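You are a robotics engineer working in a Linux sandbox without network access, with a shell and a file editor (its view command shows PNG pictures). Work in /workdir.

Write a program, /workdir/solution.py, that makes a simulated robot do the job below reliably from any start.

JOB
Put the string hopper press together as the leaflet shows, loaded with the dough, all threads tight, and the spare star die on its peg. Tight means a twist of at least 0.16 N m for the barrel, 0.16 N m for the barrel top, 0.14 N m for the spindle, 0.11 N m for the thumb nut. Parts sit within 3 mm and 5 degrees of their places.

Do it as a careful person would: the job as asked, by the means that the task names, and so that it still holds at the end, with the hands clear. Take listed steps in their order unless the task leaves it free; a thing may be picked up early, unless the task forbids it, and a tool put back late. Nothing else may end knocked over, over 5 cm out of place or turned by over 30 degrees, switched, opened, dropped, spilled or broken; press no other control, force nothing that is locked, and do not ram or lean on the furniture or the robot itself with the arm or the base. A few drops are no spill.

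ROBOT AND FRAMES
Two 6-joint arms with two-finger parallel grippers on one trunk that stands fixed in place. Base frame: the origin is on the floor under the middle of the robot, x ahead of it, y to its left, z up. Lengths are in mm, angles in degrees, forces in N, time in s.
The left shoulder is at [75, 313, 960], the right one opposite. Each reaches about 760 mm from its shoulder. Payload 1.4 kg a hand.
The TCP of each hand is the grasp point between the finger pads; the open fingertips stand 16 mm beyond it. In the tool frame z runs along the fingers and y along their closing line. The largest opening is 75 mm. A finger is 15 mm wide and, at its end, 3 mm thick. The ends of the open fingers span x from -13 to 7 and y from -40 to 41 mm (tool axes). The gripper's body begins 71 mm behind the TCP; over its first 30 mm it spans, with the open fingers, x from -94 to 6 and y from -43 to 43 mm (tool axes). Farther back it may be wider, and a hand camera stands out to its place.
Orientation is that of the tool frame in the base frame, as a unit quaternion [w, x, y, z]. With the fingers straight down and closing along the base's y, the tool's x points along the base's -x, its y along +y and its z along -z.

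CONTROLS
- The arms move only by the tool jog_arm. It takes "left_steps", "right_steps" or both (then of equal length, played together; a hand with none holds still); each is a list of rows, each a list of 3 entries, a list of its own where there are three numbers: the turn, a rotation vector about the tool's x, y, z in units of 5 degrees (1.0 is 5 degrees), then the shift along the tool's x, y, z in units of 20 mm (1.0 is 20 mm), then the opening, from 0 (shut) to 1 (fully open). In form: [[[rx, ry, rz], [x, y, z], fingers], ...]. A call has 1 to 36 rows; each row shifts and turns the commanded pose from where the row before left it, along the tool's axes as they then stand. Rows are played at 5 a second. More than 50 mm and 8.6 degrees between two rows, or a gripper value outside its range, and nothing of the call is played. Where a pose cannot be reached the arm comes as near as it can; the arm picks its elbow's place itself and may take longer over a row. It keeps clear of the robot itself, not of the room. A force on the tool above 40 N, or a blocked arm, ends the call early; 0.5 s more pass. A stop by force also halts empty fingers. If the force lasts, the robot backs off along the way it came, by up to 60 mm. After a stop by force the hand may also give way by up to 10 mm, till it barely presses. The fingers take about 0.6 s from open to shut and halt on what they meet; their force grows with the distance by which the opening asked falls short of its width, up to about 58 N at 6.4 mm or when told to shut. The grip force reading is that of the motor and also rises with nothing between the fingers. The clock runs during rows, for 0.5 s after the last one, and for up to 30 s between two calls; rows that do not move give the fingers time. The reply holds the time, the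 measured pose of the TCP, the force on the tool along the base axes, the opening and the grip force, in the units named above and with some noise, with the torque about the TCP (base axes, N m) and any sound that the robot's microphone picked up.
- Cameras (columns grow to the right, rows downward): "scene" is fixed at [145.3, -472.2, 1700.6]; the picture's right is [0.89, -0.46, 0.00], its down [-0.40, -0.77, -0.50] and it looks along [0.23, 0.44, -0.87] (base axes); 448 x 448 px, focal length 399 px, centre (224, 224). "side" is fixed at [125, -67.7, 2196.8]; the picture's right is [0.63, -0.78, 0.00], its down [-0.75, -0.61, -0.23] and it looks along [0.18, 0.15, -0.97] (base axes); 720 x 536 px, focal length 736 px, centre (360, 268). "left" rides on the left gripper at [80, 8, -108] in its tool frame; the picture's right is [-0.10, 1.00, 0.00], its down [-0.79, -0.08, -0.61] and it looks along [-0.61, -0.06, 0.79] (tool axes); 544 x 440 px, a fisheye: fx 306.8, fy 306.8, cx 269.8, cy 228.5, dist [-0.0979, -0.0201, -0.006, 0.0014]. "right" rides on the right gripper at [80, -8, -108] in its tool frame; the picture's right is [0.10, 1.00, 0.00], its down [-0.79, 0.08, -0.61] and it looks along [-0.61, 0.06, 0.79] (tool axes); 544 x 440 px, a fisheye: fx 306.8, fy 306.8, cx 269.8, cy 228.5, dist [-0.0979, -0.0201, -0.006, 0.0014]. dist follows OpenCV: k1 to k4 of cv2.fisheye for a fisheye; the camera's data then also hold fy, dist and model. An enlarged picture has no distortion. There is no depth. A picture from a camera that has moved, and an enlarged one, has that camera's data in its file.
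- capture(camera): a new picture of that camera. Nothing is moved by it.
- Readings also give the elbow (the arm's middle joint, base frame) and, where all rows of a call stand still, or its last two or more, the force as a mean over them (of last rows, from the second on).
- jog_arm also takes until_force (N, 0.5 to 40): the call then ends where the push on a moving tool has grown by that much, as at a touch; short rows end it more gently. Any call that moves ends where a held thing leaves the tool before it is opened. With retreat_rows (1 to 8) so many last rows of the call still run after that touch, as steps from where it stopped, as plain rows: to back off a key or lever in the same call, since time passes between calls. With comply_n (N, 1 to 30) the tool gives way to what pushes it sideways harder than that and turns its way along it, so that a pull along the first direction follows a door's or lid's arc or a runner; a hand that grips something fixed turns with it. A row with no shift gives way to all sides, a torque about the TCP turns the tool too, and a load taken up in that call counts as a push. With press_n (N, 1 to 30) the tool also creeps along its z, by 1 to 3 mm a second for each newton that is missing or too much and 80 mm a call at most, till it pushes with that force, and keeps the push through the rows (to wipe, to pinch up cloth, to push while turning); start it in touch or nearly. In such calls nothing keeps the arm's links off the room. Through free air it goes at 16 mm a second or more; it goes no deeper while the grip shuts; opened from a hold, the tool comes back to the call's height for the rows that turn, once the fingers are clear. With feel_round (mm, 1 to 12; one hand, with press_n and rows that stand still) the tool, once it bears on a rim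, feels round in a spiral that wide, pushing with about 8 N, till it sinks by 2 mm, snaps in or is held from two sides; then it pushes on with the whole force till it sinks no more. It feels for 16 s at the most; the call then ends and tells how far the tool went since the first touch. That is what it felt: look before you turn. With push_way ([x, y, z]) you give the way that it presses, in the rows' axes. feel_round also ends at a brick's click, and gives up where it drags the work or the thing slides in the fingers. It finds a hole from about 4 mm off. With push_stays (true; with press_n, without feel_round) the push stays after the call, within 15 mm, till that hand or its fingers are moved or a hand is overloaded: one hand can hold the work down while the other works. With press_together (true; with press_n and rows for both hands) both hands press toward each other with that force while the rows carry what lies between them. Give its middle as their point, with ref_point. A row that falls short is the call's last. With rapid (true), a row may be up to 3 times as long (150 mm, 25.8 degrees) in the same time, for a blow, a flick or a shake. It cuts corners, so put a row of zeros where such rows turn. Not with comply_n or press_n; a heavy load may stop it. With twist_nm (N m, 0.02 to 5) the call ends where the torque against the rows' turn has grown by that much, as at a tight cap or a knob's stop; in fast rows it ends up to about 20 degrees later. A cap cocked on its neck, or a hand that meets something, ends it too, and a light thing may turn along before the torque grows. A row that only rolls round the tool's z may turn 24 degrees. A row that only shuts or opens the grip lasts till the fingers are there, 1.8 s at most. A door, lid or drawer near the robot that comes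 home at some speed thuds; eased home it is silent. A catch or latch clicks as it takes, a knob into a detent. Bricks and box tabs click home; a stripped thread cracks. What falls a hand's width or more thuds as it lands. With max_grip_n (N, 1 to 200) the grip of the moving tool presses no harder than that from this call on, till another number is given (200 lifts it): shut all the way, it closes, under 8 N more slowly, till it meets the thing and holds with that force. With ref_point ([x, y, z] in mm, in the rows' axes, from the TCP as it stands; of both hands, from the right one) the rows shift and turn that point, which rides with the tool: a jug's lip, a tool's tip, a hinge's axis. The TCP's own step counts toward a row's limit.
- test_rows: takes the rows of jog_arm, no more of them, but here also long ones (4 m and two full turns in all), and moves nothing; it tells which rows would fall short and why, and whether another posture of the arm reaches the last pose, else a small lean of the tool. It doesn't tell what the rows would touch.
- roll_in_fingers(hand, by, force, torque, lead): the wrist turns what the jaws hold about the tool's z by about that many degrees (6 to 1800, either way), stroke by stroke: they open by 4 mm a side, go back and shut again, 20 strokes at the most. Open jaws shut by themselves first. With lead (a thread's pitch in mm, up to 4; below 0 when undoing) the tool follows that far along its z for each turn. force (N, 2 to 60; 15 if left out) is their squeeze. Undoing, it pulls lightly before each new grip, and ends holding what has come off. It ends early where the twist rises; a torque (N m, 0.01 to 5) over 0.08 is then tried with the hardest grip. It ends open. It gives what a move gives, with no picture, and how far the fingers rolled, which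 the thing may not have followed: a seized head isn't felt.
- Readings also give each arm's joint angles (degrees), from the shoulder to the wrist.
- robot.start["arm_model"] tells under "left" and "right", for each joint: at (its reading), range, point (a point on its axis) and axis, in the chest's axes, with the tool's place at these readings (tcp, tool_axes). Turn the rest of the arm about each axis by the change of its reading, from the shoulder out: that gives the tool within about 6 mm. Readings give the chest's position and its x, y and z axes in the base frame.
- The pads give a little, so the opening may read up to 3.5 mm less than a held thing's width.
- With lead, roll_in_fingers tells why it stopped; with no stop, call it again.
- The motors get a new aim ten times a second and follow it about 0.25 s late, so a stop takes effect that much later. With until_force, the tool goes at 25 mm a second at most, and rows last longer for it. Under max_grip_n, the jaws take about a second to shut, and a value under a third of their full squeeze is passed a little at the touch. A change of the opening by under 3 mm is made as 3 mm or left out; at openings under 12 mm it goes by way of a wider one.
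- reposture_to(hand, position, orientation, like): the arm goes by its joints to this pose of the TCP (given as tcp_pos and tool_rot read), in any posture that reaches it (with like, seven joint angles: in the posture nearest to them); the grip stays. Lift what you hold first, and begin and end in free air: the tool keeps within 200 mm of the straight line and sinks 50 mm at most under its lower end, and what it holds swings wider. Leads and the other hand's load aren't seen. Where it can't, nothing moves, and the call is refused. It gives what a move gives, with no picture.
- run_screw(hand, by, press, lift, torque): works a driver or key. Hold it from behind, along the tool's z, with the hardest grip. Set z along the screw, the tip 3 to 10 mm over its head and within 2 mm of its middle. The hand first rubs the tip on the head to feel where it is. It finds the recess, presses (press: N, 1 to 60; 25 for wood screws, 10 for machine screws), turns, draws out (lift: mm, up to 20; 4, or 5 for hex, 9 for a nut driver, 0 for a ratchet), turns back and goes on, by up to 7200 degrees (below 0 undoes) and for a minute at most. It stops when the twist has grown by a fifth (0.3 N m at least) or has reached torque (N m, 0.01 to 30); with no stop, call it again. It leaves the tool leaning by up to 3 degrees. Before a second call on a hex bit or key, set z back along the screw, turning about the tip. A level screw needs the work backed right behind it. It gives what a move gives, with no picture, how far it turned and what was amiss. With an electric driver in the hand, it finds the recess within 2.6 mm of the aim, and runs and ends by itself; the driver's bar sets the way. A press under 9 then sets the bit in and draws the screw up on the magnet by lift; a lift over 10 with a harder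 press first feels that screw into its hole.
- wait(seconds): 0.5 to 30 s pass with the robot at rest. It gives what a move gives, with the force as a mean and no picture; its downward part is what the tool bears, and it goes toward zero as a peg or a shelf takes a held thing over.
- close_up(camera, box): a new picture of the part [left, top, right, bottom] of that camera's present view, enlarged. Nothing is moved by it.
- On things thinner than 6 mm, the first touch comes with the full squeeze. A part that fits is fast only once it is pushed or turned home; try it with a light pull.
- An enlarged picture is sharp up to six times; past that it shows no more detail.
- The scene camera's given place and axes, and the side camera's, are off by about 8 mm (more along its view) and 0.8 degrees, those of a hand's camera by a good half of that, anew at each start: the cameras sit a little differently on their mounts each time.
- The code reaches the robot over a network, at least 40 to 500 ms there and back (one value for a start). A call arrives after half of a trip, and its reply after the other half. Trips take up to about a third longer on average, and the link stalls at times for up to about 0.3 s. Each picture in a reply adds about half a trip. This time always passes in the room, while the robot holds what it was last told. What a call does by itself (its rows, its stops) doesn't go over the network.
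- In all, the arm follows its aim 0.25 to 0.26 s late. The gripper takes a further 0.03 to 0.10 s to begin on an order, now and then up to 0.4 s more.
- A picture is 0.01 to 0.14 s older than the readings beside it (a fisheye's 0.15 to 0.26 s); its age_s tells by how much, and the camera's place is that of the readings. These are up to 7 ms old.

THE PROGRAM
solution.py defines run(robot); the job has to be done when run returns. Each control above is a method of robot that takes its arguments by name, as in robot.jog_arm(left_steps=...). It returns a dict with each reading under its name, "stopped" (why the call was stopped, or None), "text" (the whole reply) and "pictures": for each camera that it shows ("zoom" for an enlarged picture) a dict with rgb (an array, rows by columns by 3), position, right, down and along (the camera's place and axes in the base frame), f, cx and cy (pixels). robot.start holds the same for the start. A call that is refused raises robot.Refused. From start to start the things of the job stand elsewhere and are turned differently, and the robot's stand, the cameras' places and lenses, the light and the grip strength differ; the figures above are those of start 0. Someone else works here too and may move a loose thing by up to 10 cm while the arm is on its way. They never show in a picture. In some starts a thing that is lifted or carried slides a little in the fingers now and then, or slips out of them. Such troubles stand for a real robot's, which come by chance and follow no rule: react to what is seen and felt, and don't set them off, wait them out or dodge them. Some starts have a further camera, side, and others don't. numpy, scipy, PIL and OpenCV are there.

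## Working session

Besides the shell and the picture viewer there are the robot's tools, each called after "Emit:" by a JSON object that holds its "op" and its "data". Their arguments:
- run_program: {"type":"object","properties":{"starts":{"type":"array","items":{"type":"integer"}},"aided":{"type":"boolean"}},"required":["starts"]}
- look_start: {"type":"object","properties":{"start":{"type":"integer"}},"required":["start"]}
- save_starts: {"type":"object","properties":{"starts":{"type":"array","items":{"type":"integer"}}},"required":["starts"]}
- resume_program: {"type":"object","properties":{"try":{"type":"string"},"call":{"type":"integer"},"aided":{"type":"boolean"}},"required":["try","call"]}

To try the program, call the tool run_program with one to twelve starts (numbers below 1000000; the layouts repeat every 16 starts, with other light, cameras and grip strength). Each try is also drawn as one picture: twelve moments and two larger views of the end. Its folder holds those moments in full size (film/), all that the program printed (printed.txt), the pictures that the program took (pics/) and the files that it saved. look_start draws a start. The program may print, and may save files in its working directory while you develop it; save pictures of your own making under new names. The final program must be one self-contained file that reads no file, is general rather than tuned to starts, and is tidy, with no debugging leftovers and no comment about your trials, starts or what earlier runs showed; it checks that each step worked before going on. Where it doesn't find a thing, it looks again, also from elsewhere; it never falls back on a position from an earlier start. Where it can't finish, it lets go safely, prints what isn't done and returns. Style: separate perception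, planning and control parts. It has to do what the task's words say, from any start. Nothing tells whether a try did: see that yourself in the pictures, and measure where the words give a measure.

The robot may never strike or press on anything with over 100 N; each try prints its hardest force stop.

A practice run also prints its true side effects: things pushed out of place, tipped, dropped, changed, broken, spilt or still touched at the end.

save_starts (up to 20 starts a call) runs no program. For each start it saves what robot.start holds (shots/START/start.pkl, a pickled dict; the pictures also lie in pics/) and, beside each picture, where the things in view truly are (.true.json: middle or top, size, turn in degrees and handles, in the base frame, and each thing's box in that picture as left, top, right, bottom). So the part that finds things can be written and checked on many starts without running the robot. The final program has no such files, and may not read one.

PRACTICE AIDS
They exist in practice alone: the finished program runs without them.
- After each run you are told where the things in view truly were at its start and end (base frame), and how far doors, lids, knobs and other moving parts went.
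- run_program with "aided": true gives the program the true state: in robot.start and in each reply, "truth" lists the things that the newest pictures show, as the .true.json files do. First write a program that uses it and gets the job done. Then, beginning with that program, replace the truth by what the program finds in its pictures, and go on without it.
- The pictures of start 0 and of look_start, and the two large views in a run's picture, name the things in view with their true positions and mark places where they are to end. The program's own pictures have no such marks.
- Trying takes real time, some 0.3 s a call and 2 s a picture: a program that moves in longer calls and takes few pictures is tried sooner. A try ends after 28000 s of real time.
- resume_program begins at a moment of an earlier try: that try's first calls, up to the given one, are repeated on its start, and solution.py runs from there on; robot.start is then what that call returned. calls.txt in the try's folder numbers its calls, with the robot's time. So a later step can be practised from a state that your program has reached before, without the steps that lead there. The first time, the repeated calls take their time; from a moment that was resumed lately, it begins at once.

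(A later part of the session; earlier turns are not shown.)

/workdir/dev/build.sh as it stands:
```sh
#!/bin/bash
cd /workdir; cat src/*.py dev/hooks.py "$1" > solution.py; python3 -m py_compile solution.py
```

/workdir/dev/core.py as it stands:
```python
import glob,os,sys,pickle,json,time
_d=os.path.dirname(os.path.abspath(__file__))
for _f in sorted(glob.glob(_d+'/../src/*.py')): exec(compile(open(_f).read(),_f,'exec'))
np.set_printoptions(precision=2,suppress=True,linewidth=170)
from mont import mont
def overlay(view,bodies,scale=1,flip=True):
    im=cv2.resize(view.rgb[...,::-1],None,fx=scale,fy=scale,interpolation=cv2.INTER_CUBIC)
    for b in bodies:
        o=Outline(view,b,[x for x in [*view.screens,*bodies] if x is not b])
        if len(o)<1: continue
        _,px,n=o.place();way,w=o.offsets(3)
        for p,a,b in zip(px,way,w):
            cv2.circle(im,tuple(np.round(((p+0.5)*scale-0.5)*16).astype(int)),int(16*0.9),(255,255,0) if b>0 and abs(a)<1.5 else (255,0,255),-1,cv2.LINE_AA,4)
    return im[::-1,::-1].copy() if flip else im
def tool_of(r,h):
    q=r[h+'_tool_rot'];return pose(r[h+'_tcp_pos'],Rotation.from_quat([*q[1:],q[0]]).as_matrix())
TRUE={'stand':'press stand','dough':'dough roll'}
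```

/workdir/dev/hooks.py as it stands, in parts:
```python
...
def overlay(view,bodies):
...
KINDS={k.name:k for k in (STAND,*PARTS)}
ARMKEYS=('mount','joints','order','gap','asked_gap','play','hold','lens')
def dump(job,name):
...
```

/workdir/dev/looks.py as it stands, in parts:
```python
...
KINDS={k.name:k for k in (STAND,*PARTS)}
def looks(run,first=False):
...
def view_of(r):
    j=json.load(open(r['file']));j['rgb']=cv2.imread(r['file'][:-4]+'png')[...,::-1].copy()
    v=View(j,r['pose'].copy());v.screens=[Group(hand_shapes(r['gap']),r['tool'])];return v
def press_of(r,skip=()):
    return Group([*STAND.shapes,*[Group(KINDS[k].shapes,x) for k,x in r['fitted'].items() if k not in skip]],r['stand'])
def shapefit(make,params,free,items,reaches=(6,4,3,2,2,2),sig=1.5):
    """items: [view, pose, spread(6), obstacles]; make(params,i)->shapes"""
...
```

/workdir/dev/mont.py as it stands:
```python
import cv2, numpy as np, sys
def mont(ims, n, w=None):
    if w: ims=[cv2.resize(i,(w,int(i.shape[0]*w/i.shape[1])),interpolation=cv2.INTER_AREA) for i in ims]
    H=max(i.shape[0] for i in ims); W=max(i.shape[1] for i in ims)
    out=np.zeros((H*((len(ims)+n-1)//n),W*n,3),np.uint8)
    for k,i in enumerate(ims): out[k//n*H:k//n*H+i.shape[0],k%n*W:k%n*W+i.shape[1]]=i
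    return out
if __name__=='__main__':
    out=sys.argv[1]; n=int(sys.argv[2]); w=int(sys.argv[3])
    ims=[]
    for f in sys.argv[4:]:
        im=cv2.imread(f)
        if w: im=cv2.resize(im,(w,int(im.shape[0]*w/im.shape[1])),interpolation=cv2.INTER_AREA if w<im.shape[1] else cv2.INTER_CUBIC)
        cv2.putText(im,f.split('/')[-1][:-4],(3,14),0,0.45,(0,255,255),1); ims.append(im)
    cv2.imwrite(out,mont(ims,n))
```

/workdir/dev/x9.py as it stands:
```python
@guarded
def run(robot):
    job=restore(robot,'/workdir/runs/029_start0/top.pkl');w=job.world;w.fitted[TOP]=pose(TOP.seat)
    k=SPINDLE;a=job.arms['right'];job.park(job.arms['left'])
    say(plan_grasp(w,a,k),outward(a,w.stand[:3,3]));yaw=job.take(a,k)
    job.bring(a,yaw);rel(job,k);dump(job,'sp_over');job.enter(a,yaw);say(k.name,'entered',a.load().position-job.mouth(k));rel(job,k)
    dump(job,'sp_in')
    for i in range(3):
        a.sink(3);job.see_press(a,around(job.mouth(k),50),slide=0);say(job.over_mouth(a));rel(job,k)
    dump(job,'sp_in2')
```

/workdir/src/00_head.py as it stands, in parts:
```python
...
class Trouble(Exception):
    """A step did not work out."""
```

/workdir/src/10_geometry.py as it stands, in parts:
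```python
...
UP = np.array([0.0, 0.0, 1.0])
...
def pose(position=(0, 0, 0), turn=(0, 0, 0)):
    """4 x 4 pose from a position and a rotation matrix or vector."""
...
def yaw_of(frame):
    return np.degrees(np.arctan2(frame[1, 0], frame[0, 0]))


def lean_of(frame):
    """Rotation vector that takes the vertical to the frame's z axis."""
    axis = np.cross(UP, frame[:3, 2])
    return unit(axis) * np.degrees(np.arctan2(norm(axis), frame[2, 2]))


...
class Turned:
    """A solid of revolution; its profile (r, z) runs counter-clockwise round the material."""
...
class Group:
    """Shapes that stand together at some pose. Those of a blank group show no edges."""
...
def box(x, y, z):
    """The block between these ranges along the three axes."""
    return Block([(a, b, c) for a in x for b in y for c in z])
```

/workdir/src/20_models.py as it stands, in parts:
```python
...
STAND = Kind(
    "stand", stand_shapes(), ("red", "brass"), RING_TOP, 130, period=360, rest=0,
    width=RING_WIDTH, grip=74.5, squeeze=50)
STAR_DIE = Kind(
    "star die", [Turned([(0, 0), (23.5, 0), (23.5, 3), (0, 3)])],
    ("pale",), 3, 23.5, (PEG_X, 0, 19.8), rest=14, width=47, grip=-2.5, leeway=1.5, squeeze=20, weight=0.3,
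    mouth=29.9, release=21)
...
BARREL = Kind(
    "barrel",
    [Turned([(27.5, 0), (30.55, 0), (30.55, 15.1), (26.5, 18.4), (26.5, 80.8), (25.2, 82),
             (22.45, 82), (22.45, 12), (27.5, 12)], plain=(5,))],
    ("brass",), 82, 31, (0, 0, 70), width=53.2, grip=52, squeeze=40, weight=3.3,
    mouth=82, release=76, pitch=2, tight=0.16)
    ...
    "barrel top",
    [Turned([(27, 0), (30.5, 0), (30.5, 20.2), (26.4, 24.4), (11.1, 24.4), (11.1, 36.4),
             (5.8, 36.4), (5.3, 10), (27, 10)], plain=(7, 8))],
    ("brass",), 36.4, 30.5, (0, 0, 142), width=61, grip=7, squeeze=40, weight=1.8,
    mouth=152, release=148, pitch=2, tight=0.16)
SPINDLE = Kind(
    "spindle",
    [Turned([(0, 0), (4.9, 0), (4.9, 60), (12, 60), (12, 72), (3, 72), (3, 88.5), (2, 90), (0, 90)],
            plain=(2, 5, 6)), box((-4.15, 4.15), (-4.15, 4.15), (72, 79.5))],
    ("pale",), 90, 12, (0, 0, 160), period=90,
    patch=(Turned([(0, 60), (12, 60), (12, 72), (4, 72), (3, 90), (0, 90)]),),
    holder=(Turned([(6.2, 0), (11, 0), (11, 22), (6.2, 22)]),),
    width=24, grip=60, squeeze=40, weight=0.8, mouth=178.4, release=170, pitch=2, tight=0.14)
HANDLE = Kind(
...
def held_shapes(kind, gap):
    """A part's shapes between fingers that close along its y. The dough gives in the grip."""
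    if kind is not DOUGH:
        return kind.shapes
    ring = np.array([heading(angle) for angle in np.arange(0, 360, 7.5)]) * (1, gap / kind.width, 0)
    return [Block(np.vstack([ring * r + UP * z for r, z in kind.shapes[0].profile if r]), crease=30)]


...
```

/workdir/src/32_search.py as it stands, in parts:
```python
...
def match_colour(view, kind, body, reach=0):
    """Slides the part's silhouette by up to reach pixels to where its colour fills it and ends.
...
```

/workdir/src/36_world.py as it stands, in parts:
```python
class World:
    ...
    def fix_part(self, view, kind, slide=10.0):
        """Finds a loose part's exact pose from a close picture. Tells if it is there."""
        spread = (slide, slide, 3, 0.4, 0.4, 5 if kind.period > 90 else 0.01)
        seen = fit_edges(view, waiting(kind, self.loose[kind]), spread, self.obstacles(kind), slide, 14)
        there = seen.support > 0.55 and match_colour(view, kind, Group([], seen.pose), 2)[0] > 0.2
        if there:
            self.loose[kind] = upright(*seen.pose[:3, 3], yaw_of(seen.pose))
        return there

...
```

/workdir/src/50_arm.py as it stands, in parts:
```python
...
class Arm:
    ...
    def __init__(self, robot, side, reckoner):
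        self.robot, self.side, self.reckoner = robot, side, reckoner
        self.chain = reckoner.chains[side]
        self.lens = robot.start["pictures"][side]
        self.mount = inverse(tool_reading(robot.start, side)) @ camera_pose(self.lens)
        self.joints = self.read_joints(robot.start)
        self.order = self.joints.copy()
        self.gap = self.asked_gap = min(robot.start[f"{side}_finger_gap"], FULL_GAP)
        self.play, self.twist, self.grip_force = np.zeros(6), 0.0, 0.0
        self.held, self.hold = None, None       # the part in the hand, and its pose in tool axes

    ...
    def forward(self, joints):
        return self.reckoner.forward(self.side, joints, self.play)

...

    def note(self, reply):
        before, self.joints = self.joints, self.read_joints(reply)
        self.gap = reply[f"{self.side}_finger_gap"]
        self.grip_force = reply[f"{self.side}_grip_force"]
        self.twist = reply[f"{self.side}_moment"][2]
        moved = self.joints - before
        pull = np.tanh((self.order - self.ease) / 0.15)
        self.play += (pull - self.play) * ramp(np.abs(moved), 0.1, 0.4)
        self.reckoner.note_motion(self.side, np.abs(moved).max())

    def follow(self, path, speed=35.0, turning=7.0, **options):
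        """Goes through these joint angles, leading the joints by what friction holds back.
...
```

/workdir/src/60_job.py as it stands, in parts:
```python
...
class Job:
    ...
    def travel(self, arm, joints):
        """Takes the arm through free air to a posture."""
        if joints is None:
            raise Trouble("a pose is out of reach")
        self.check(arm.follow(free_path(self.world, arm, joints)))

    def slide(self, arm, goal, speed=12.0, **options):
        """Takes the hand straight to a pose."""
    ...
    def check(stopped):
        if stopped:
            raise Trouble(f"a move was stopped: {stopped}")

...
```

Emit:
{"op": "resume_program", "data": {"try": "029_start0", "call": 330, "aided": true}}

```text
start 0: the program ran to its end; ended at 680 s after 23 calls; force stops 0; side effects: none; picture: runs/031_start0/film.png
truly, at the start (base frame, mm): press stand middle [520.0, 114.0, 761.0], turned 172.0 degrees; brass die middle [444.0, 320.0, 735.0], turned -93.0 degrees; star die middle [449.0, 424.0, 735.0], turned -93.0 degrees; dough roll middle [569.0, 418.0, 751.0], turned -93.0 degrees; piston middle [403.0, -112.0, 736.0], turned -83.0 degrees; cross handle middle [483.0, -152.0, 731.0], turned -83.0 degrees; barrel middle [556.0, -93.0, 765.0], turned -83.0 degrees; barrel top middle [590.0, 335.0, 742.0], turned -64.0 degrees; spindle middle [569.0, -197.0, 769.0], turned -83.0 degrees; thumb nut middle [416.0, -216.0, 736.0], turned -83.0 degrees; yellow t-shirt middle [532.0, 700.0, 742.0], its own corners (two of the hem, then the upper outer ends) [[481.0, 676.0, 723.0], [536.0, 706.0, 722.0], [565.0, 638.0, 721.0], [488.0, 815.0, 721.0]], the middle of its top edge [578.0, 735.0, 722.0], 22% lying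 open; parts tray middle [512.0, 376.0, 727.0], turned -93.0 degrees; parts tray middle [484.0, -162.0, 733.0], turned -83.0 degrees
truly, at the end (base frame, mm): press stand middle [396.0, 54.0, 761.0], turned -178.0 degrees; star die middle [460.0, 56.0, 741.0], turned -136.0 degrees; cross handle middle [483.0, -152.0, 731.0], turned -83.0 degrees; barrel middle [371.0, 53.0, 831.0], turned -22.0 degrees; barrel top middle [371.0, 53.0, 880.0], turned -27.0 degrees; spindle middle [569.0, -197.0, 769.0], turned -83.0 degrees; thumb nut middle [416.0, -216.0, 736.0], turned -83.0 degrees; parts tray middle [484.0, -162.0, 733.0], turned -83.0 degrees; parts tray middle [512.0, 376.0, 727.0], turned -93.0 degrees; leaflet middle [816.0, 53.0, 853.0], turned -89.0 degrees; yellow t-shirt middle [532.0, 700.0, 742.0], its own corners (two of the hem, then the upper outer ends) [[481.0, 676.0, 723.0], [536.0, 706.0, 722.0], [565.0, 638.0, 721.0], [488.0, 815.0, 721.0]], the middle of its top edge [578.0, 735.0, 722.0], 22% lying open
(20, np.float64(11.78811236180835), np.float64(99.198995034872)) 49.19901651377315
run:1876 run:1901 take:1693 <run_path>.Trouble: the spindle is not where it was
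```

```bash
cd /workdir && tail -24 runs/031_start0/dev.log | cut -c1-200; python3 dev/mont.py /tmp/m.jpg 2 544 $(ls runs/031_start0/v*.jpg | tail -4)
```

```text
[331] (20, np.float64(11.78811236180835), np.float64(99.198995034872)) 49.19901651377315
[332] r follow<travel t658 tip [ 567.7 -192.1  824.9] lag [-0.1  -0.66  3.05 -1.7   0.44  0.23] gap 45.9 0.1 f [ 2.1 -0.5  2.6] m [0.05, 0.09, 0.03]
[333] fit fix_part sup 0.94 d [-1.32  2.47  0.4   0.04  0.09  0.  ] sd [0.53 0.19 0.47 0.14 0.32 0.01]
[334] r settle<take t660 tip [ 565.1 -190.4  825.5] lag [-0.12 -0.73  1.66 -0.66 -0.06  0.27] gap 45.9 0.1 f [-8.3 -2.1 -0.6] m [0.0, -0.07, -0.02]
[335] r follow<slide t662 tip [ 565.  -189.5  779.2] lag [-0.08 -0.6   2.32 -1.27  0.8   0.95] gap 45.9 0.0 f [ 1.7 -0.4  2.2] m [0.04, 0.06, 0.04]
[336] r settle<take t663 tip [ 565.  -190.2  779.9] lag [-0.07 -0.95  2.15 -1.25  0.62  0.22] gap 45.9 0.0 f [ 0.9 -0.7 -0.3] m [0.06, 0.01, 0.01]
[337] r settle<take t664 tip [ 563.7 -191.3  773. ] lag [-0.25 -2.39  2.21 -1.05  0.52  0.89] gap 45.9 0.2 f [ 6.2  0.7 -1.1] m [-0.02, 0.04, -0.03]
[338] r settle<take t665 tip [ 563.7 -190.5  773. ] lag [-0.13 -2.57  2.27 -1.08  0.5   0.84] gap 45.9 0.0 f [ 3.2  0.9 -1.5] m [0.02, 0.01, 0.05]
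[339] r settle<take t666 tip [ 564.7 -190.2  775.6] lag [-0.31 -2.47  2.55 -1.36  0.19  0.79] gap 45.9 0.1 f [13.7  2.6 -1.7] m [-0.06, 0.01, 0.0]
[340] r settle<take t667 tip [ 563.9 -190.6  781.8] lag [-0.14 -1.61  1.49 -0.84  0.36  0.16] gap 45.9 0.0 f [-4.  -1.2 -1. ] m [0.05, -0.01, -0.01]
[341] r settle<take t668 tip [ 559.4 -192.   779.7] lag [-0.12 -0.65  2.45 -1.2   0.65  0.29] gap 45.9 0.0 f [-7.  -1.8  0.6] m [0.04, -0.02, -0.04]
[342] r settle<take t669 tip [ 562.7 -190.7  773.8] lag [-0.3  -2.37  2.32 -1.39  0.07  0.71] gap 45.9 0.1 f [ 5.7  1.  -0.5] m [-0.06, 0.07, -0.03]
[343] r settle<take t670 tip [ 563.2 -190.   774.1] lag [-0.11 -2.47  2.36 -1.37  0.43  0.68] gap 45.9 0.1 f [ 0.  -0.3 -1.2] m [0.01, 0.03, 0.03]
[344] fit fix_part sup 0.91 d [ 0.12 -0.04  1.08  0.06  0.2   0.  ] sd [0.49 0.16 0.23 0.11 0.28 0.01]
[345] r settle<take t672 tip [ 563.6 -191.1  774.1] lag [-0.32 -2.44  2.33 -1.23  0.34  0.52] gap 45.9 0.1 f [ 5.5  1.1 -1.8] m [0.02, 0.04, 0.02]
[346] r settle<take t673 tip [ 563.1 -188.8  774.4] lag [-0.18 -2.54  2.45 -1.38  0.18  0.57] gap 45.9 0.0 f [ 5.8  0.6 -1.4] m [-0.05, 0.0, 0.07]
[347] r settle<take t674 tip [ 563.5 -190.7  774.5] lag [-0.36 -2.69  2.64 -1.58  0.31  0.68] gap 45.9 0.0 f [ 2.8  0.7 -2.5] m [0.05, 0.02, 0.03]
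[348] r settle<take t675 tip [ 564.7 -191.   775.8] lag [-0.37 -2.64  2.68 -1.47  0.26  0.21] gap 45.9 0.1 f [ 7.2  1.1 -0.7] m [-0.04, 0.03, -0.06]
[349] r settle<take t676 tip [ 564.6 -189.4  776.6] lag [-0.26 -2.8   3.01 -1.82  0.29  0.5 ] gap 45.9 0.2 f [ 6.7  0.4 -0.7] m [0.0, 0.04, 0.05]
[350] r settle<take t677 tip [ 565.8 -191.5  785.8] lag [-0.26 -1.73  1.76 -0.97  0.43  0.35] gap 45.9 0.1 f [-6.5 -1.4 -1.2] m [0.07, -0.01, 0.03]
[351] r settle<take t678 tip [ 557.4 -193.1  773.9] lag [-0.21 -0.51  2.05 -0.59  0.25  0.45] gap 45.9 0.1 f [-5.5 -2.1  1.8] m [0.01, -0.04, -0.04]
[352] r settle<take t679 tip [ 561.4 -192.   770.7] lag [-0.32 -3.11  2.86 -1.9  -0.22  0.76] gap 45.9 0.2 f [ 3.3  0.4 -1. ] m [-0.07, 0.07, -0.03]
[353] fit fix_part sup 0.89 d [ 0.64 -1.22  0.14  0.03  0.14  0.  ] sd [0.48 0.16 0.23 0.11 0.28 0.01]
[353] run:1876 run:1901 take:1693 <run_path>.Trouble: the spindle is not where it was
```

View /tmp/m.jpg

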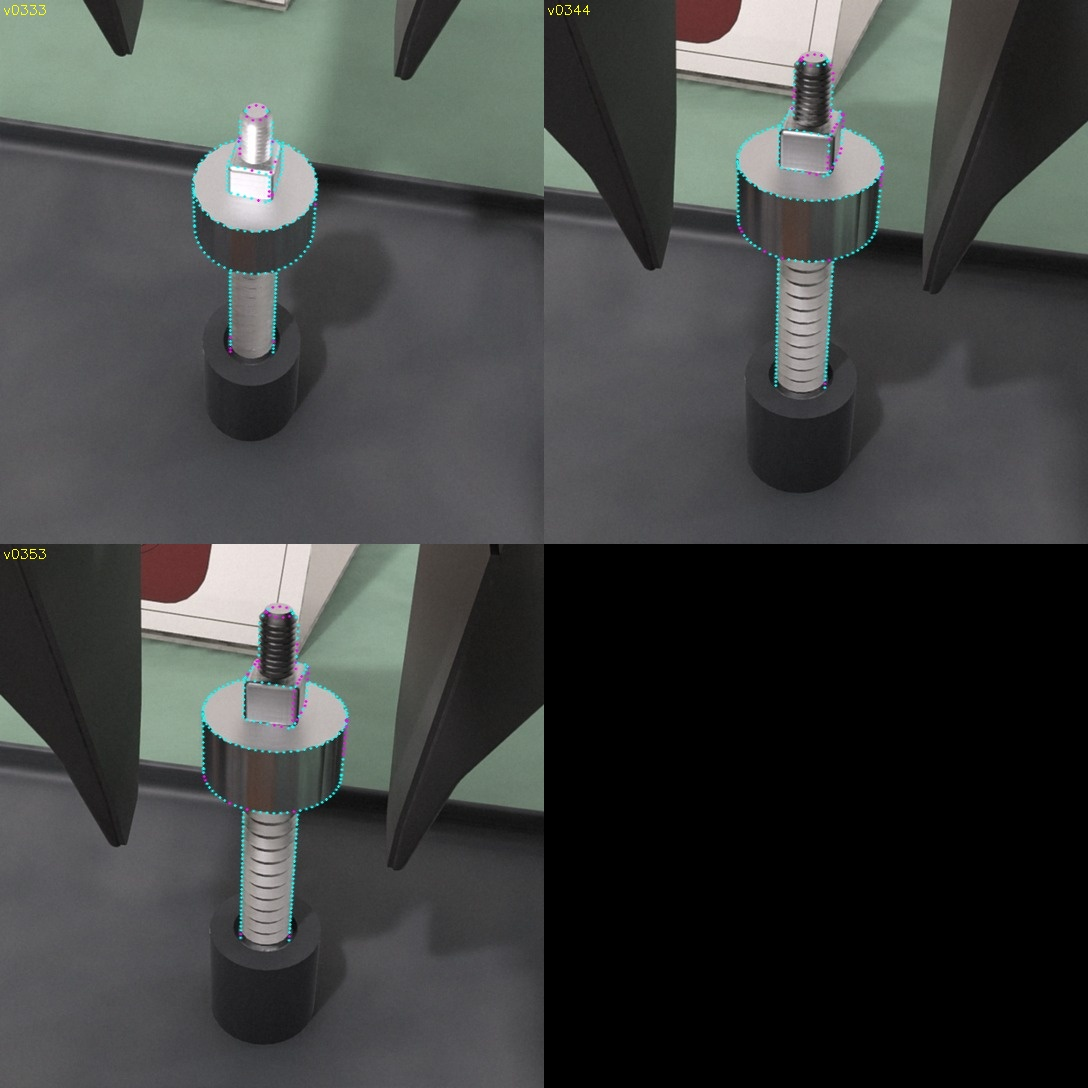

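```bash
cd /workdir && python3 - <<'E'
p='src/36_world.py';s=open(p).read()
s=s.replace('''        there = seen.support > 0.55 and match_colour(view, kind, Group([], seen.pose), 2)[0] > 0.2
''','''        coloured = match_colour(view, kind, Group([], seen.pose), 2)[0] > 0.2
        there = seen.support > (0.55 if coloured else 0.8)
''')
open(p,'w').write(s)
p='src/50_arm.py';s=open(p).read()
s=s.replace('''                self.order = self.joints.copy()
                return''','''                self.order, self.adrift = self.joints.copy(), True
                return''')
s=s.replace('''        self.order = self.joints.copy()
        self.gap =''','''        self.order, self.adrift = self.joints.copy(), False
        self.gap =''')
s=s.replace('''    def note(self, reply):''','''    def renew_order(self):
        """After a stop the robot's aim is known only roughly; in free air it can be set anew."""
        self.order = self.ease
        tool = self.chain.forward(self.order)[0]
        x, y, z, w = Rotation.from_matrix(tool[:3, :3]).as_quat()
        like = np.zeros(7)
        like[self.chain.used] = self.order
        reply = self.robot.reposture_to(hand=self.side, position=tool[:3, 3].tolist(),
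                                        orientation=[w, x, y, z], like=like.tolist())
        self.note(reply)
        self.adrift = bool(reply["stopped"])

    def note(self, reply):''')
open(p,'w').write(s)
p='src/60_job.py';s=open(p).read()
s=s.replace('''            raise Trouble("a pose is out of reach")
        self.check(arm.follow(free_path''','''            raise Trouble("a pose is out of reach")
        if arm.adrift:
            arm.renew_order()
        self.check(arm.follow(free_path''')
open(p,'w').write(s)
E
sed -i "s/ARMKEYS=('mount',/ARMKEYS=('adrift','mount',/" dev/hooks.py
sed -i "s/k=SPINDLE;a=job.arms\['right'\];/k=SPINDLE;a=job.arms['right'];a.adrift=job.arms['left'].adrift=True;/" dev/x9.py; dev/build.sh dev/x9.py
```

```text
(no output)
```

Emit:
{"op": "resume_program", "data": {"try": "029_start0", "call": 330, "aided": true}}

```text
start 0: the program ran to its end; ended at 772 s after 93 calls; force stops 0; side effects: press spindle is still touched; picture: runs/032_start0/film.png
truly, at the start (base frame, mm): press stand middle [520.0, 114.0, 761.0], turned 172.0 degrees; brass die middle [444.0, 320.0, 735.0], turned -93.0 degrees; star die middle [449.0, 424.0, 735.0], turned -93.0 degrees; dough roll middle [569.0, 418.0, 751.0], turned -93.0 degrees; piston middle [403.0, -112.0, 736.0], turned -83.0 degrees; cross handle middle [483.0, -152.0, 731.0], turned -83.0 degrees; barrel middle [556.0, -93.0, 765.0], turned -83.0 degrees; barrel top middle [590.0, 335.0, 742.0], turned -64.0 degrees; spindle middle [569.0, -197.0, 769.0], turned -83.0 degrees; thumb nut middle [416.0, -216.0, 736.0], turned -83.0 degrees; yellow t-shirt middle [532.0, 700.0, 742.0], its own corners (two of the hem, then the upper outer ends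) [[481.0, 676.0, 723.0], [536.0, 706.0, 722.0], [565.0, 638.0, 721.0], [488.0, 815.0, 721.0]], the middle of its top edge [578.0, 735.0, 722.0], 22% lying open; parts tray middle [512.0, 376.0, 727.0], turned -93.0 degrees; parts tray middle [484.0, -162.0, 733.0], turned -83.0 degrees
truly, at the end (base frame, mm): press stand middle [396.0, 54.0, 761.0], turned -178.0 degrees; star die middle [460.0, 56.0, 741.0], turned -136.0 degrees; cross handle middle [483.0, -152.0, 731.0], turned -83.0 degrees; barrel middle [371.0, 53.0, 831.0], turned -22.0 degrees; barrel top middle [371.0, 53.0, 880.0], turned -27.0 degrees; spindle middle [371.0, 53.0, 939.0], turned -4.0 degrees; thumb nut middle [416.0, -216.0, 736.0], turned -83.0 degrees; parts tray middle [512.0, 376.0, 727.0], turned -93.0 degrees; parts tray middle [484.0, -162.0, 733.0], turned -83.0 degrees; yellow t-shirt middle [532.0, 700.0, 742.0], its own corners (two of the hem, then the upper outer ends) [[481.0, 676.0, 723.0], [536.0, 706.0, 722.0], [565.0, 638.0, 721.0], [488.0, 815.0, 721.0]], the middle of its top edge [578.0, 735.0, 722.0], 22% lying open
(20, np.float64(11.78811236180835), np.float64(99.198995034872)) 49.19901651377315
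TRUE spindle off [ 0.98 -3.13] z [194. 285.] yaw -178.0 tilt 2
CHECKPOINT sp_over 342 real 19s
run:1891 run:1917 enter:1762 line_up:1742 slide:1562 straight_path:1122 <run_path>.Trouble: a pose is out of reach
```

```bash
cd /workdir && cat runs/032_start0/dev.log | cut -c1-190 | grep -v "sd \[.*xx" | awk 'NR<22 || NR%3==0' | head -70; ls runs/032_start0/v*.jpg | wc -l; python3 dev/mont.py /tmp/m.jpg 3 544 $(ls runs/032_start0/v*.jpg | sed -n '3p;4p;6p;9p;12p;$p')
```

```text
[331] l travel<park t650 tip [358.4  58.7 889.1] lag [-0.01 -0.09 -0.03  0.04  0.15  0.13] gap 70.9 0.0 f [ 1.8 -1.8  1.9] m [0.03, 0.04, 0.01]
[332] l follow<travel t655 tip [305.3 413.  949.1] lag [-0.21 -0.65  0.46 -0.54 -0.1   0.5 ] gap 70.9 0.2 f [5.5 1.9 2.3] m [0.0, 0.06, -0.03]
[332] (20, np.float64(11.78811236180835), np.float64(99.198995034872)) 49.19901651377315
[333] r travel<take t656 tip [ 312.6 -412.4  947.4] lag [ 0.2   0.33 -0.45  0.11  0.02 -0.03] gap 25.9 0.1 f [-6.   3.1 -4. ] m [-0.06, -0.01, -0.07]
[334] r follow<travel t660 tip [ 565.3 -197.3  827.5] lag [ 0.22  0.99  0.47 -0.32  0.28 -0.13] gap 45.9 0.0 f [ 1.  -0.1  2.4] m [0.0, 0.07, -0.01]
[335] fit fix_part sup 0.92 d [-0.83  0.88  0.17 -0.03  0.07  0.  ] sd [0.55 0.21 0.48 0.14 0.31 0.01]
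[336] r settle<take t661 tip [ 563.9 -194.7  827.8] lag [ 0.08 -0.04  0.19  0.2  -0.28 -0.03] gap 45.9 0.2 f [-0.6 -0.9 -0.5] m [0.0, -0.05, -0.01]
[337] r follow<slide t664 tip [ 562.3 -194.5  780.6] lag [ 0.24  0.88  0.08 -0.13  0.43 -0.04] gap 45.9 0.0 f [-1.  -0.6  2. ] m [0.03, 0.08, 0.01]
[338] fit fix_part sup 0.92 d [-0.19  0.14  0.7   0.06  0.17  0.  ] sd [0.5  0.17 0.27 0.12 0.29 0.01]
[339] r set_gap<grip t666 tip [ 562.7 -194.9  779.3] lag [ 0.2   0.67  0.17 -0.02  0.17 -0.14] gap 22.9 38.4 f [-1.4 -0.9  1.8] m [-0.02, 0.07, 0.0]
[340] r follow<slide t668 tip [ 561.  -196.2  810. ] lag [ 0.14 -1.44 -0.77  0.09  0.09  0.12] gap 22.9 38.7 f [-2.4 -0.6 -4. ] m [-0.03, -0.05, -0.01]
[341] r follow<travel t674 tip [365.9  51.6 971.8] lag [ 0.12 -1.77  1.03 -0.96 -0.3  -0.62] gap 22.9 39.1 f [7.1 6.3 2.8] m [-0.04, 0.03, -0.07]
[342] fit fit_hold sup 0.90 d [-1.06  0.42 -0.14  0.18  0.57  0.  ] sd [0.31 0.92 1.27 0.57 0.23 2.  ]
[342] fit fix_hand sup 0.90 d [ 0.47  0.59  0.14  0.04  0.   -0.1 ] sd [0.08 0.12 0.24 0.07 0.05 0.08]
[342] TRUE spindle off [ 0.98 -3.13] z [194. 285.] yaw -178.0 tilt 2
[342] CHECKPOINT sp_over 342 real 19s
[343] r follow<slide t677 tip [366.   51.9 956.1] lag [ 0.24 -1.64  0.79 -0.9   0.1  -0.46] gap 22.9 38.7 f [8.1 7.  2.8] m [0.0, 0.06, -0.03]
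[344] r settle<line_up t678 tip [366.3  51.7 956.5] lag [ 0.05 -1.03 -0.37  0.03 -0.07 -0.13] gap 22.9 38.5 f [6.5 6.6 1.5] m [0.02, -0.01, -0.05]
[345] r settle<line_up t679 tip [366.6  52.2 957.8] lag [ 0.09 -1.22 -0.23  0.04 -0.43 -0.06] gap 22.9 38.6 f [6.3 5.3 2.3] m [-0.05, 0.0, -0.05]
[346] r settle<line_up t680 tip [367.   52.1 956. ] lag [ 0.08 -0.4  -0.34  0.05 -0.42 -0.08] gap 22.9 38.7 f [-1.6 -1.7 -1.8] m [-0.02, 0.0, 0.01]
[347] r settle<line_up t681 tip [366.4  52.6 956.1] lag [ 0.04 -0.39 -0.33  0.02 -0.44  0.03] gap 22.9 38.5 f [ 0.5  1.5 -0.5] m [0.02, -0.04, -0.01]
[349] r settle<line_up t683 tip [366.4  53.  956.4] lag [-0.02 -0.82 -0.43  0.18 -0.57 -0.06] gap 22.9 38.8 f [3.9 3.3 1.4] m [-0.04, -0.03, 0.01]
[351] fit fix_hand sup 0.75 d [-0.18 -0.31 -0.2  -0.04  0.02 -0.01] sd [0.06 0.1  0.17 0.04 0.03 0.06]
[353] fit fix_hand sup 0.71 d [ 0.37 -0.2  -0.18 -0.06 -0.05 -0.03] sd [0.07 0.11 0.18 0.03 0.03 0.06]
[356] r settle<line_up t693 tip [364.5  53.7 952.7] lag [ 0.06 -1.22 -0.09 -0.71 -0.6   0.02] gap 22.9 38.0 f [10.4 10.6  4.2] m [-0.12, 0.07, -0.06]
[359] r settle<line_up t696 tip [364.6  53.4 952.6] lag [ 0.1  -1.64 -0.25 -0.87 -1.26  0.06] gap 22.9 38.2 f [ 3.1  1.7 -1.4] m [-0.06, -0.01, -0.03]
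[362] r settle<line_up t699 tip [365.2  52.5 952.3] lag [ 0.1   0.09 -0.86 -0.21 -0.87  0.02] gap 22.9 37.6 f [10.   9.8  6.5] m [-0.17, 0.11, 0.0]
[365] r settle<line_up t703 tip [365.   52.6 951.5] lag [ 0.06 -0.3  -0.28 -0.75 -1.39  0.09] gap 22.9 37.9 f [-1.5 -2.  -2.2] m [-0.04, -0.09, -0.03]
[368] r settle<line_up t706 tip [364.6  53.  951.7] lag [ 0.03 -0.09 -0.63 -0.82 -1.75  0.03] gap 22.9 37.5 f [ 0.   0.4 -0.4] m [-0.1, -0.06, 0.05]
[371] r settle<line_up t709 tip [364.9  53.3 951.8] lag [ 0.04 -0.04 -0.7  -1.03 -2.22  0.02] gap 22.7 37.3 f [5.5 3.8 2.5] m [-0.14, -0.04, -0.02]
[374] fit fit_hold sup 0.93 d [-0.57  2.35  0.27  2.17  0.48 -0.02] sd [0.17 0.65 0.94 0.3  0.16 1.99]
[376] fit fit_hold sup 0.96 d [-0.01 -0.    0.1   0.16  0.05 -0.  ] sd [0.17 0.61 0.89 0.29 0.15 2.  ]
[378] r follow<slide t719 tip [364.9  53.  952.1] lag [ 0.37  0.5  -1.74  0.65  0.02  0.46] gap 22.7 36.2 f [ -8.1 -10.4  -6.9] m [0.16, -0.07, 0.07]
[381] r settle<line_up t722 tip [364.9  52.6 952.3] lag [ 0.13 -1.08 -1.07 -0.57 -1.15  0.07] gap 22.7 37.1 f [6.8 6.2 2.1] m [-0.14, 0.0, 0.02]
[384] r settle<line_up t726 tip [364.9  52.7 952.4] lag [ 0.13 -1.39 -1.78 -0.65 -1.69  0.12] gap 22.7 37.4 f [ 6.   7.  -0.5] m [-0.16, 0.05, -0.02]
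[387] r settle<line_up t729 tip [365.1  52.5 951.9] lag [ 0.04  0.38 -1.54 -0.6  -1.17  0.1 ] gap 22.7 36.6 f [-1.7 -2.3 -1.4] m [-0.01, 0.05, -0.01]
[390] r settle<line_up t732 tip [365.2  52.7 951.8] lag [ 0.07  0.27 -1.37 -0.75 -1.67  0.03] gap 22.7 37.1 f [-3.8 -3.9 -3.2] m [-0.05, -0.17, 0.04]
[393] r settle<line_up t735 tip [365.2  52.8 952. ] lag [ 0.07  0.19 -1.18 -0.79 -2.32  0.03] gap 22.7 36.5 f [3.8 3.8 2.8] m [-0.13, -0.16, 0.0]
[396] r settle<line_up t738 tip [365.1  52.9 952. ] lag [ 0.1   0.39 -1.55 -0.93 -2.39  0.03] gap 22.7 36.7 f [6.1 4.7 3.7] m [-0.21, -0.05, 0.01]
[398] r sink<enter t742 tip [365.2  51.9 951.4] lag [ 0.03  1.65 -0.79  0.28 -0.14  0.05] gap 22.7 36.4 f [-0.1 -0.4  2.5] m [-0.03, 0.01, 0.04]
[400] r sink<enter t744 tip [364.7  52.8 952.5] lag [-0.03 -1.14 -0.53  0.17 -0.14 -0.12] gap 22.7 37.3 f [ 2.2  2.3 -1.7] m [-0.05, 0.1, 0.0]
[403] r settle<line_up t748 tip [364.4  52.5 952.3] lag [ 0.13 -0.71 -1.42 -0.16 -0.97  0.07] gap 22.7 36.4 f [ 3.9  2.9 -1.1] m [-0.17, 0.04, -0.03]
[406] r settle<line_up t752 tip [364.4  52.7 952.6] lag [ 0.12 -1.38 -2.   -0.93 -1.14  0.04] gap 22.7 36.4 f [-1.1 -2.2 -5. ] m [-0.09, 0.01, 0.06]
[409] r settle<line_up t755 tip [364.6  53.1 952.4] lag [ 0.01  0.41 -1.57 -0.7  -0.98  0.07] gap 22.7 36.3 f [-3.  -3.9 -2.6] m [-0.07, 0.03, 0.04]
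[412] r settle<line_up t758 tip [364.8  53.3 952.6] lag [ 0.01  0.24 -1.2  -1.13 -1.25  0.07] gap 22.7 36.1 f [5.7 4.  3.1] m [-0.2, 0.05, 0.06]
[415] r settle<line_up t761 tip [364.4  53.  952.7] lag [ 0.05  0.17 -1.06 -0.42 -1.65  0.1 ] gap 22.7 36.7 f [5.3 5.7 3.5] m [-0.13, -0.07, 0.02]
[418] r settle<line_up t764 tip [364.6  53.  952.5] lag [ 0.11  0.11 -0.96 -0.39 -1.94  0.15] gap 22.7 37.3 f [5.7 6.1 3. ] m [-0.18, -0.09, -0.01]
[420] fit fix_hand sup 0.79 d [-1.06  0.93  0.5   0.09  0.14  0.16] sd [0.06 0.08 0.14 0.04 0.03 0.06]
[422] fit fix_hand sup 0.77 d [ 1.39 -1.11 -0.39 -0.17 -0.15 -0.05] sd [0.06 0.08 0.17 0.03 0.03 0.05]
12
```

View /tmp/m.jpg

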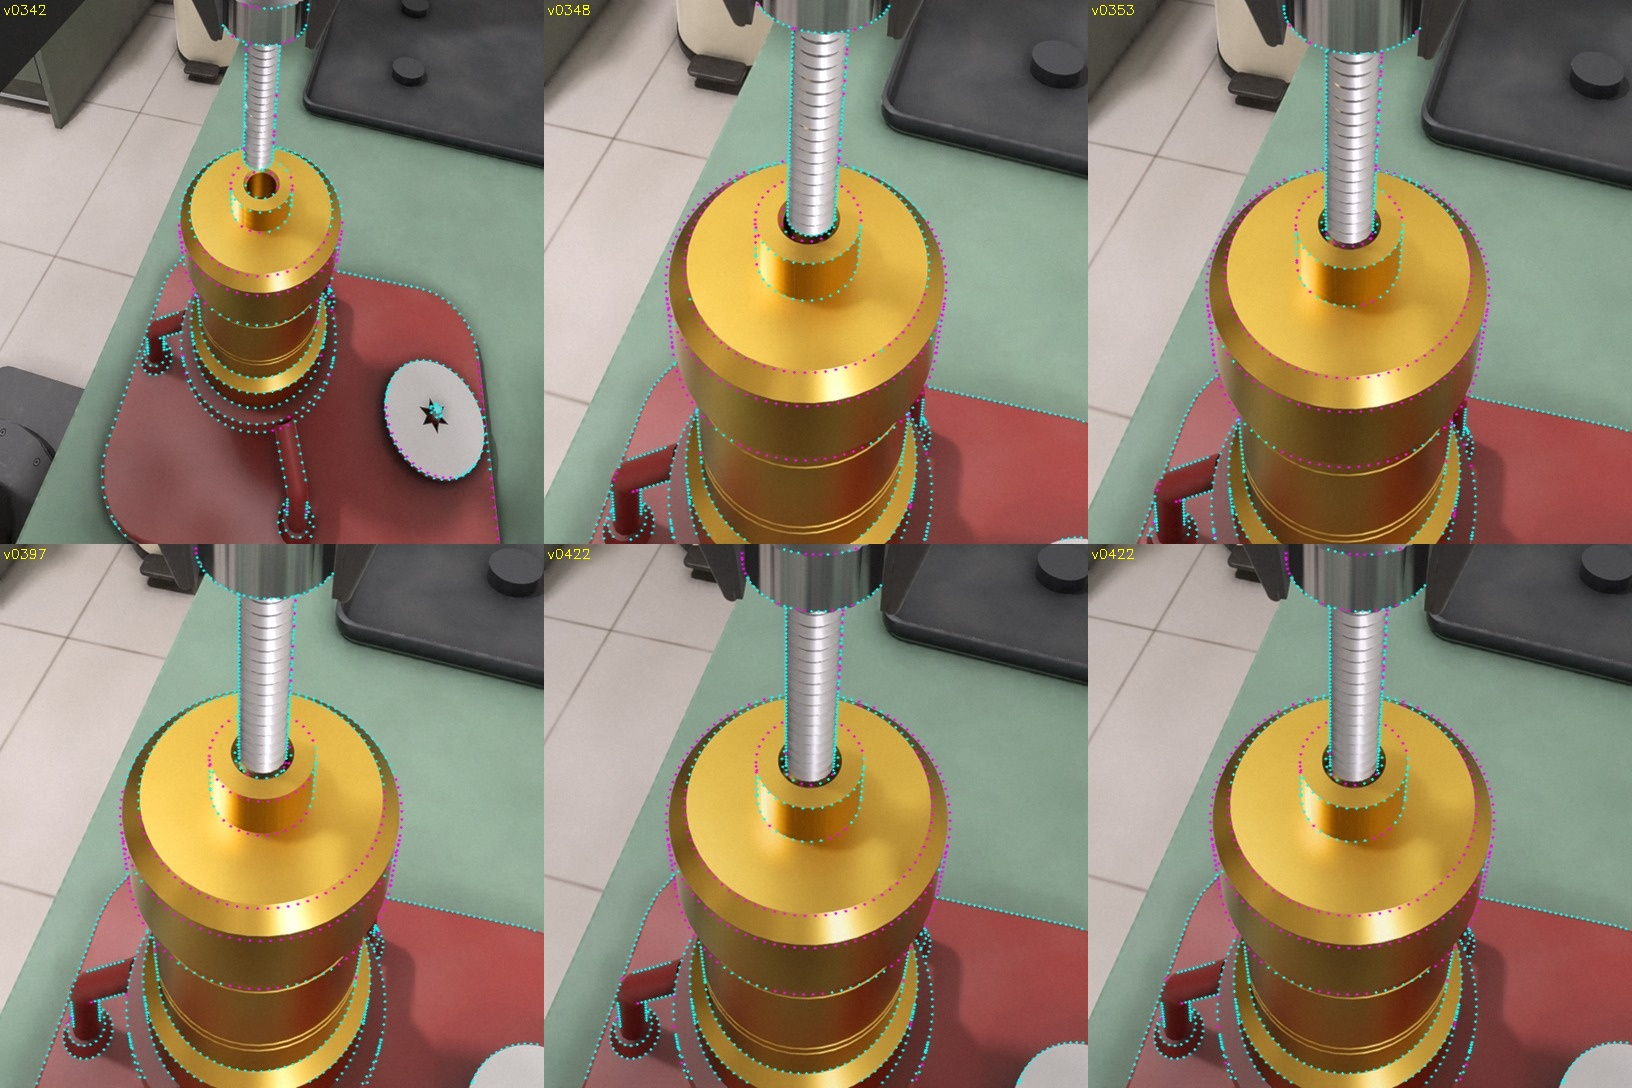

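```bash
cd /workdir && cat > dev/s4.py <<'E'
from looks import *
R=looks('032_start0')
for n,r in R.items():
    t=r['truth'].get('spindle');P=r['tool']@r['hold'] if r['held'] else r['loose'].get('spindle')
    print(n,r['stand'][:3,3],(P[:3,3]-r['stand'][:3,3]),lean_of(P),t and (t['centre'],t['foot_top_z'][0]-720,t['tilt']),r['hold'][:3,3] if r['held'] else '')
def mk(P,i):
    prof=[(27,0),(P['R'],0),(P['R'],P['h1']),(P['r'],P['h2']),(P['rb'],P['h2']),(P['rb'],P['H']),(P['rh'],P['H']),(5.3,P['H']-1),(5.3,10),(27,10)]
    return [*STAND.shapes,Group(BARREL.shapes,pose(BARREL.seat)),Group(STAR_DIE.shapes,pose(STAR_DIE.seat),blank=True),Turned(prof,pose((0,0,P['z'])),plain=(7,8,9))]
items=[]
R9=looks('029_start0')
for r in [R[n] for n in list(R)[2:6]]+[R9[330]]:
    ob=[Group(held_shapes(KINDS[r['held']],r['gap']),r['tool']@r['hold'])] if r['held'] else []
    items.append([view_of(r),r['stand'].copy(),(2,2,2,.3,.3,.5),ob])
P=dict(R=30,h1=20.2,r=26,h2=24.2,rb=11,H=36,rh=6.3,z=142);shapefit(mk,P,list(P),items)
E
cd dev && python3 s4.py
```

```text
335 [364.89  53.19 718.84] [ 199.25 -247.9     1.64] [-0.04 -0.02  0.  ] ([569.0, -197.0, 769.0], 4.0, 0) 
338 [364.89  53.19 718.84] [ 198.42 -247.02    1.81] [0. 0. 0.] ([569.0, -197.0, 769.0], 4.0, 0) 
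342 [364.75  53.06 719.35] [ -1.05  -1.62 194.66] [-0.5   0.99  0.  ] ([372.0, 50.0, 960.0], 194.0, 2) [19.25  0.99 71.07]
348 [364.73  53.   719.42] [  0.72  -0.57 179.98] [ 0.42  0.89 -0.  ] ([373.0, 52.0, 944.0], 178.0, 1) [19.84  0.79 69.27]
351 [364.75  53.25 719.34] [  0.08  -0.52 179.69] [ 0.83  1.22 -0.  ] ([372.0, 53.0, 943.0], 177.0, 1) [20.17  0.7  68.19]
353 [364.89  53.37 719.19] [  0.1   -0.25 176.76] [ 2.04  0.74 -0.  ] ([372.0, 53.0, 939.0], 174.0, 0) [19.17 -0.66 67.7 ]
374 [364.89  53.32 719.33] [  0.14  -0.58 177.71] [ 1.69  0.54 -0.  ] ([372.0, 53.0, 939.0], 174.0, 0) [16.78 -0.48 68.16]
376 [364.93  53.28 719.39] [  0.46  -1.34 176.84] [ 1.7   0.59 -0.  ] ([372.0, 53.0, 939.0], 174.0, 0) [16.76 -0.47 68.06]
397 [364.92  53.2  719.56] [  0.1   -0.71 177.9 ] [ 1.66  0.48 -0.  ] ([372.0, 53.0, 939.0], 174.0, 0) [15.08 -0.15 68.73]
399 [364.86  53.57 719.52] [  0.13  -0.63 177.74] [ 1.6   0.42 -0.  ] ([371.0, 53.0, 939.0], 174.0, 0) [15.2  -0.06 68.56]
420 [364.85  53.59 719.6 ] [  0.05  -0.63 177.68] [ 1.38  0.39 -0.  ] ([372.0, 53.0, 939.0], 174.0, 0) [13.49  0.03 69.2 ]
422 [365.71  53.08 719.58] [  0.17  -0.75 177.3 ] [ 1.55  0.42 -0.  ] ([371.0, 53.0, 939.0], 174.0, 0) [13.69  0.04 68.98]
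R=29.96(0.03) h1=20.10(0.14) r=25.98(0.03) h2=24.25(0.14) rb=10.99(0.03) H=36.20(0.15) rh=6.51(0.04) z=142.24(0.18) 
  support [0.93 0.9  0.92 0.89 0.91]
```

View /tmp/m.jpg

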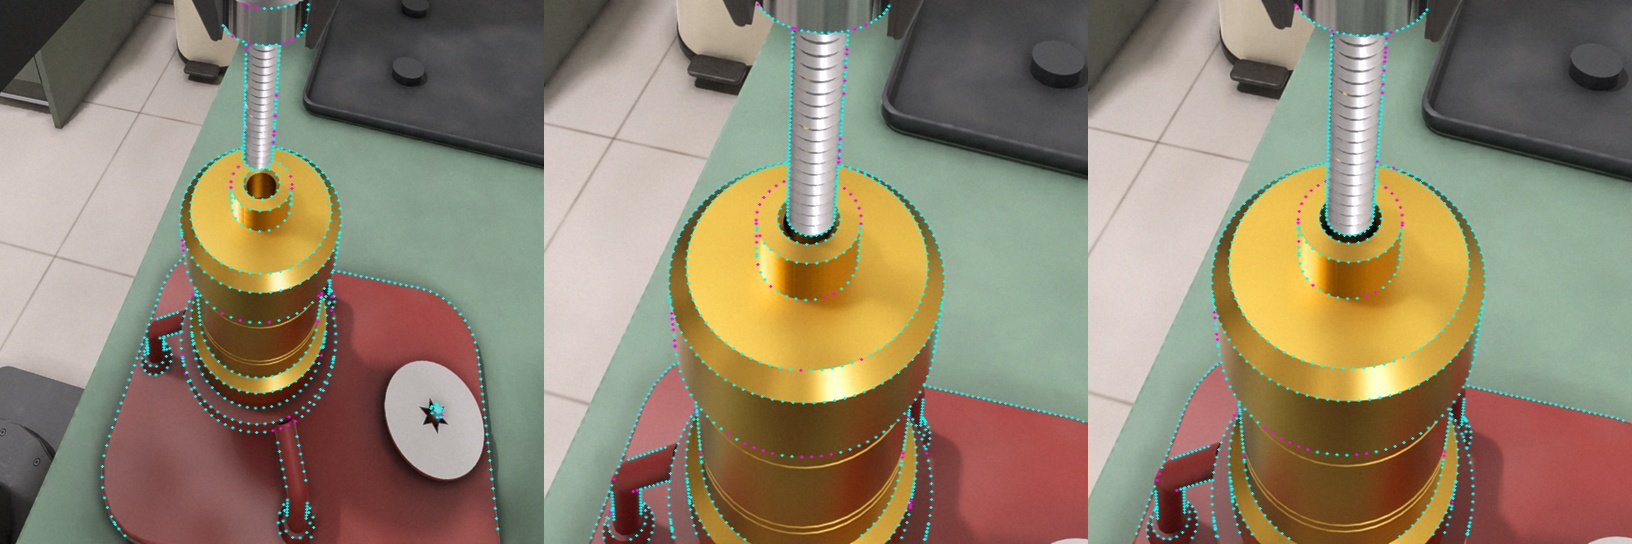

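```bash
cd /workdir && python3 - <<'E'
p='src/20_models.py';s=open(p).read()
a=s.index('    [Turned([(27, 0), (30.5, 0)');b=s.index('    mouth=152, release=148')
s=s[:a]+'''    [Turned([(27, 0), (30, 0), (30, 20), (26, 24), (11, 24), (11, 36), (6.5, 36), (5.3, 34.8),
             (5.3, 10), (27, 10)], plain=(7, 8, 9))],
    ("brass",), 36, 30, (0, 0, 142), width=60, grip=7, squeeze=40, weight=1.8,
'''+s[b:]
s=s.replace("mouth=178.4, release=170","mouth=178, release=174")
open(p,'w').write(s)
E
cat > dev/s5.py <<'E'
from looks import *
R=looks('032_start0');R1=looks('031_start0')
def mk(P,i):
    prof=[(0,0),(P['rt'],0),(P['r'],P['ht']),(P['r'],P['h0']),(12,P['h0']),(12,P['h1']),(P['rs'],P['h1']),(P['rs'],P['h3']),(P['rs2'],90),(0,90)]
    return [Turned(prof,plain=(2,3,6,7)),box((-P['s'],P['s']),(-P['s'],P['s']),(P['h1'],P['h2']))]+([Group(SPINDLE.holder,blank=True)] if i<4 else [])
items=[]
for r in (R1[344],R1[353],R[335],R[338]):
    p=r['loose']['spindle'];items.append([view_of(r),pose(p[:3,3],UP*7),(2,2,2,.3,.3,3),[]])
for n in (342,348,351):
    r=R[n];items.append([view_of(r),r['tool']@r['hold']@pose(turn=UP*-5),(2,2,2,1,1,5),[press_of(r)]])
P=dict(rt=4,r=4.9,ht=1,h0=60,h1=72,rs=3,h3=88.5,rs2=2,s=4.15,h2=79.5);shapefit(mk,P,list(P),items)
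for it,n in zip(items[4:],(342,348,351)): print(it[1][:3,3]-R[n]['stand'][:3,3],lean_of(it[1]))
print([yaw_of(it[1]) for it in items])
ims=[overlay(v,[Group(mk(P,i),p),*ob]) for i,(v,p,_,ob) in enumerate(items)]
cv2.imwrite('/tmp/m.jpg',np.hstack([ims[1],ims[3],ims[5]]))
E
cd dev && python3 s5.py
```

```text
rt=4.00(1.50) r=4.96(0.03) ht=1.00(1.50) h0=60.31(0.22) h1=72.49(0.17) rs=2.87(0.07) h3=88.65(0.69) rs2=1.84(0.15) s=4.23(0.04) h2=79.50(0.17) 
  support [0.57 0.25 0.27 0.77 0.77 0.86 0.87]
[ -1.08  -1.65 194.45] [-0.52  1.26  0.  ]
[  0.68  -0.39 179.55] [ 0.48  0.95 -0.  ]
[ -0.07   0.01 179.06] [ 0.91  1.31 -0.  ]
[np.float64(5.878074866446609), np.float64(7.491463548634081), np.float64(6.573238419811319), np.float64(9.232226827506786), np.float64(93.33491544210464), np.float64(93.93338145973651), np.float64(94.01615929721231)]
```

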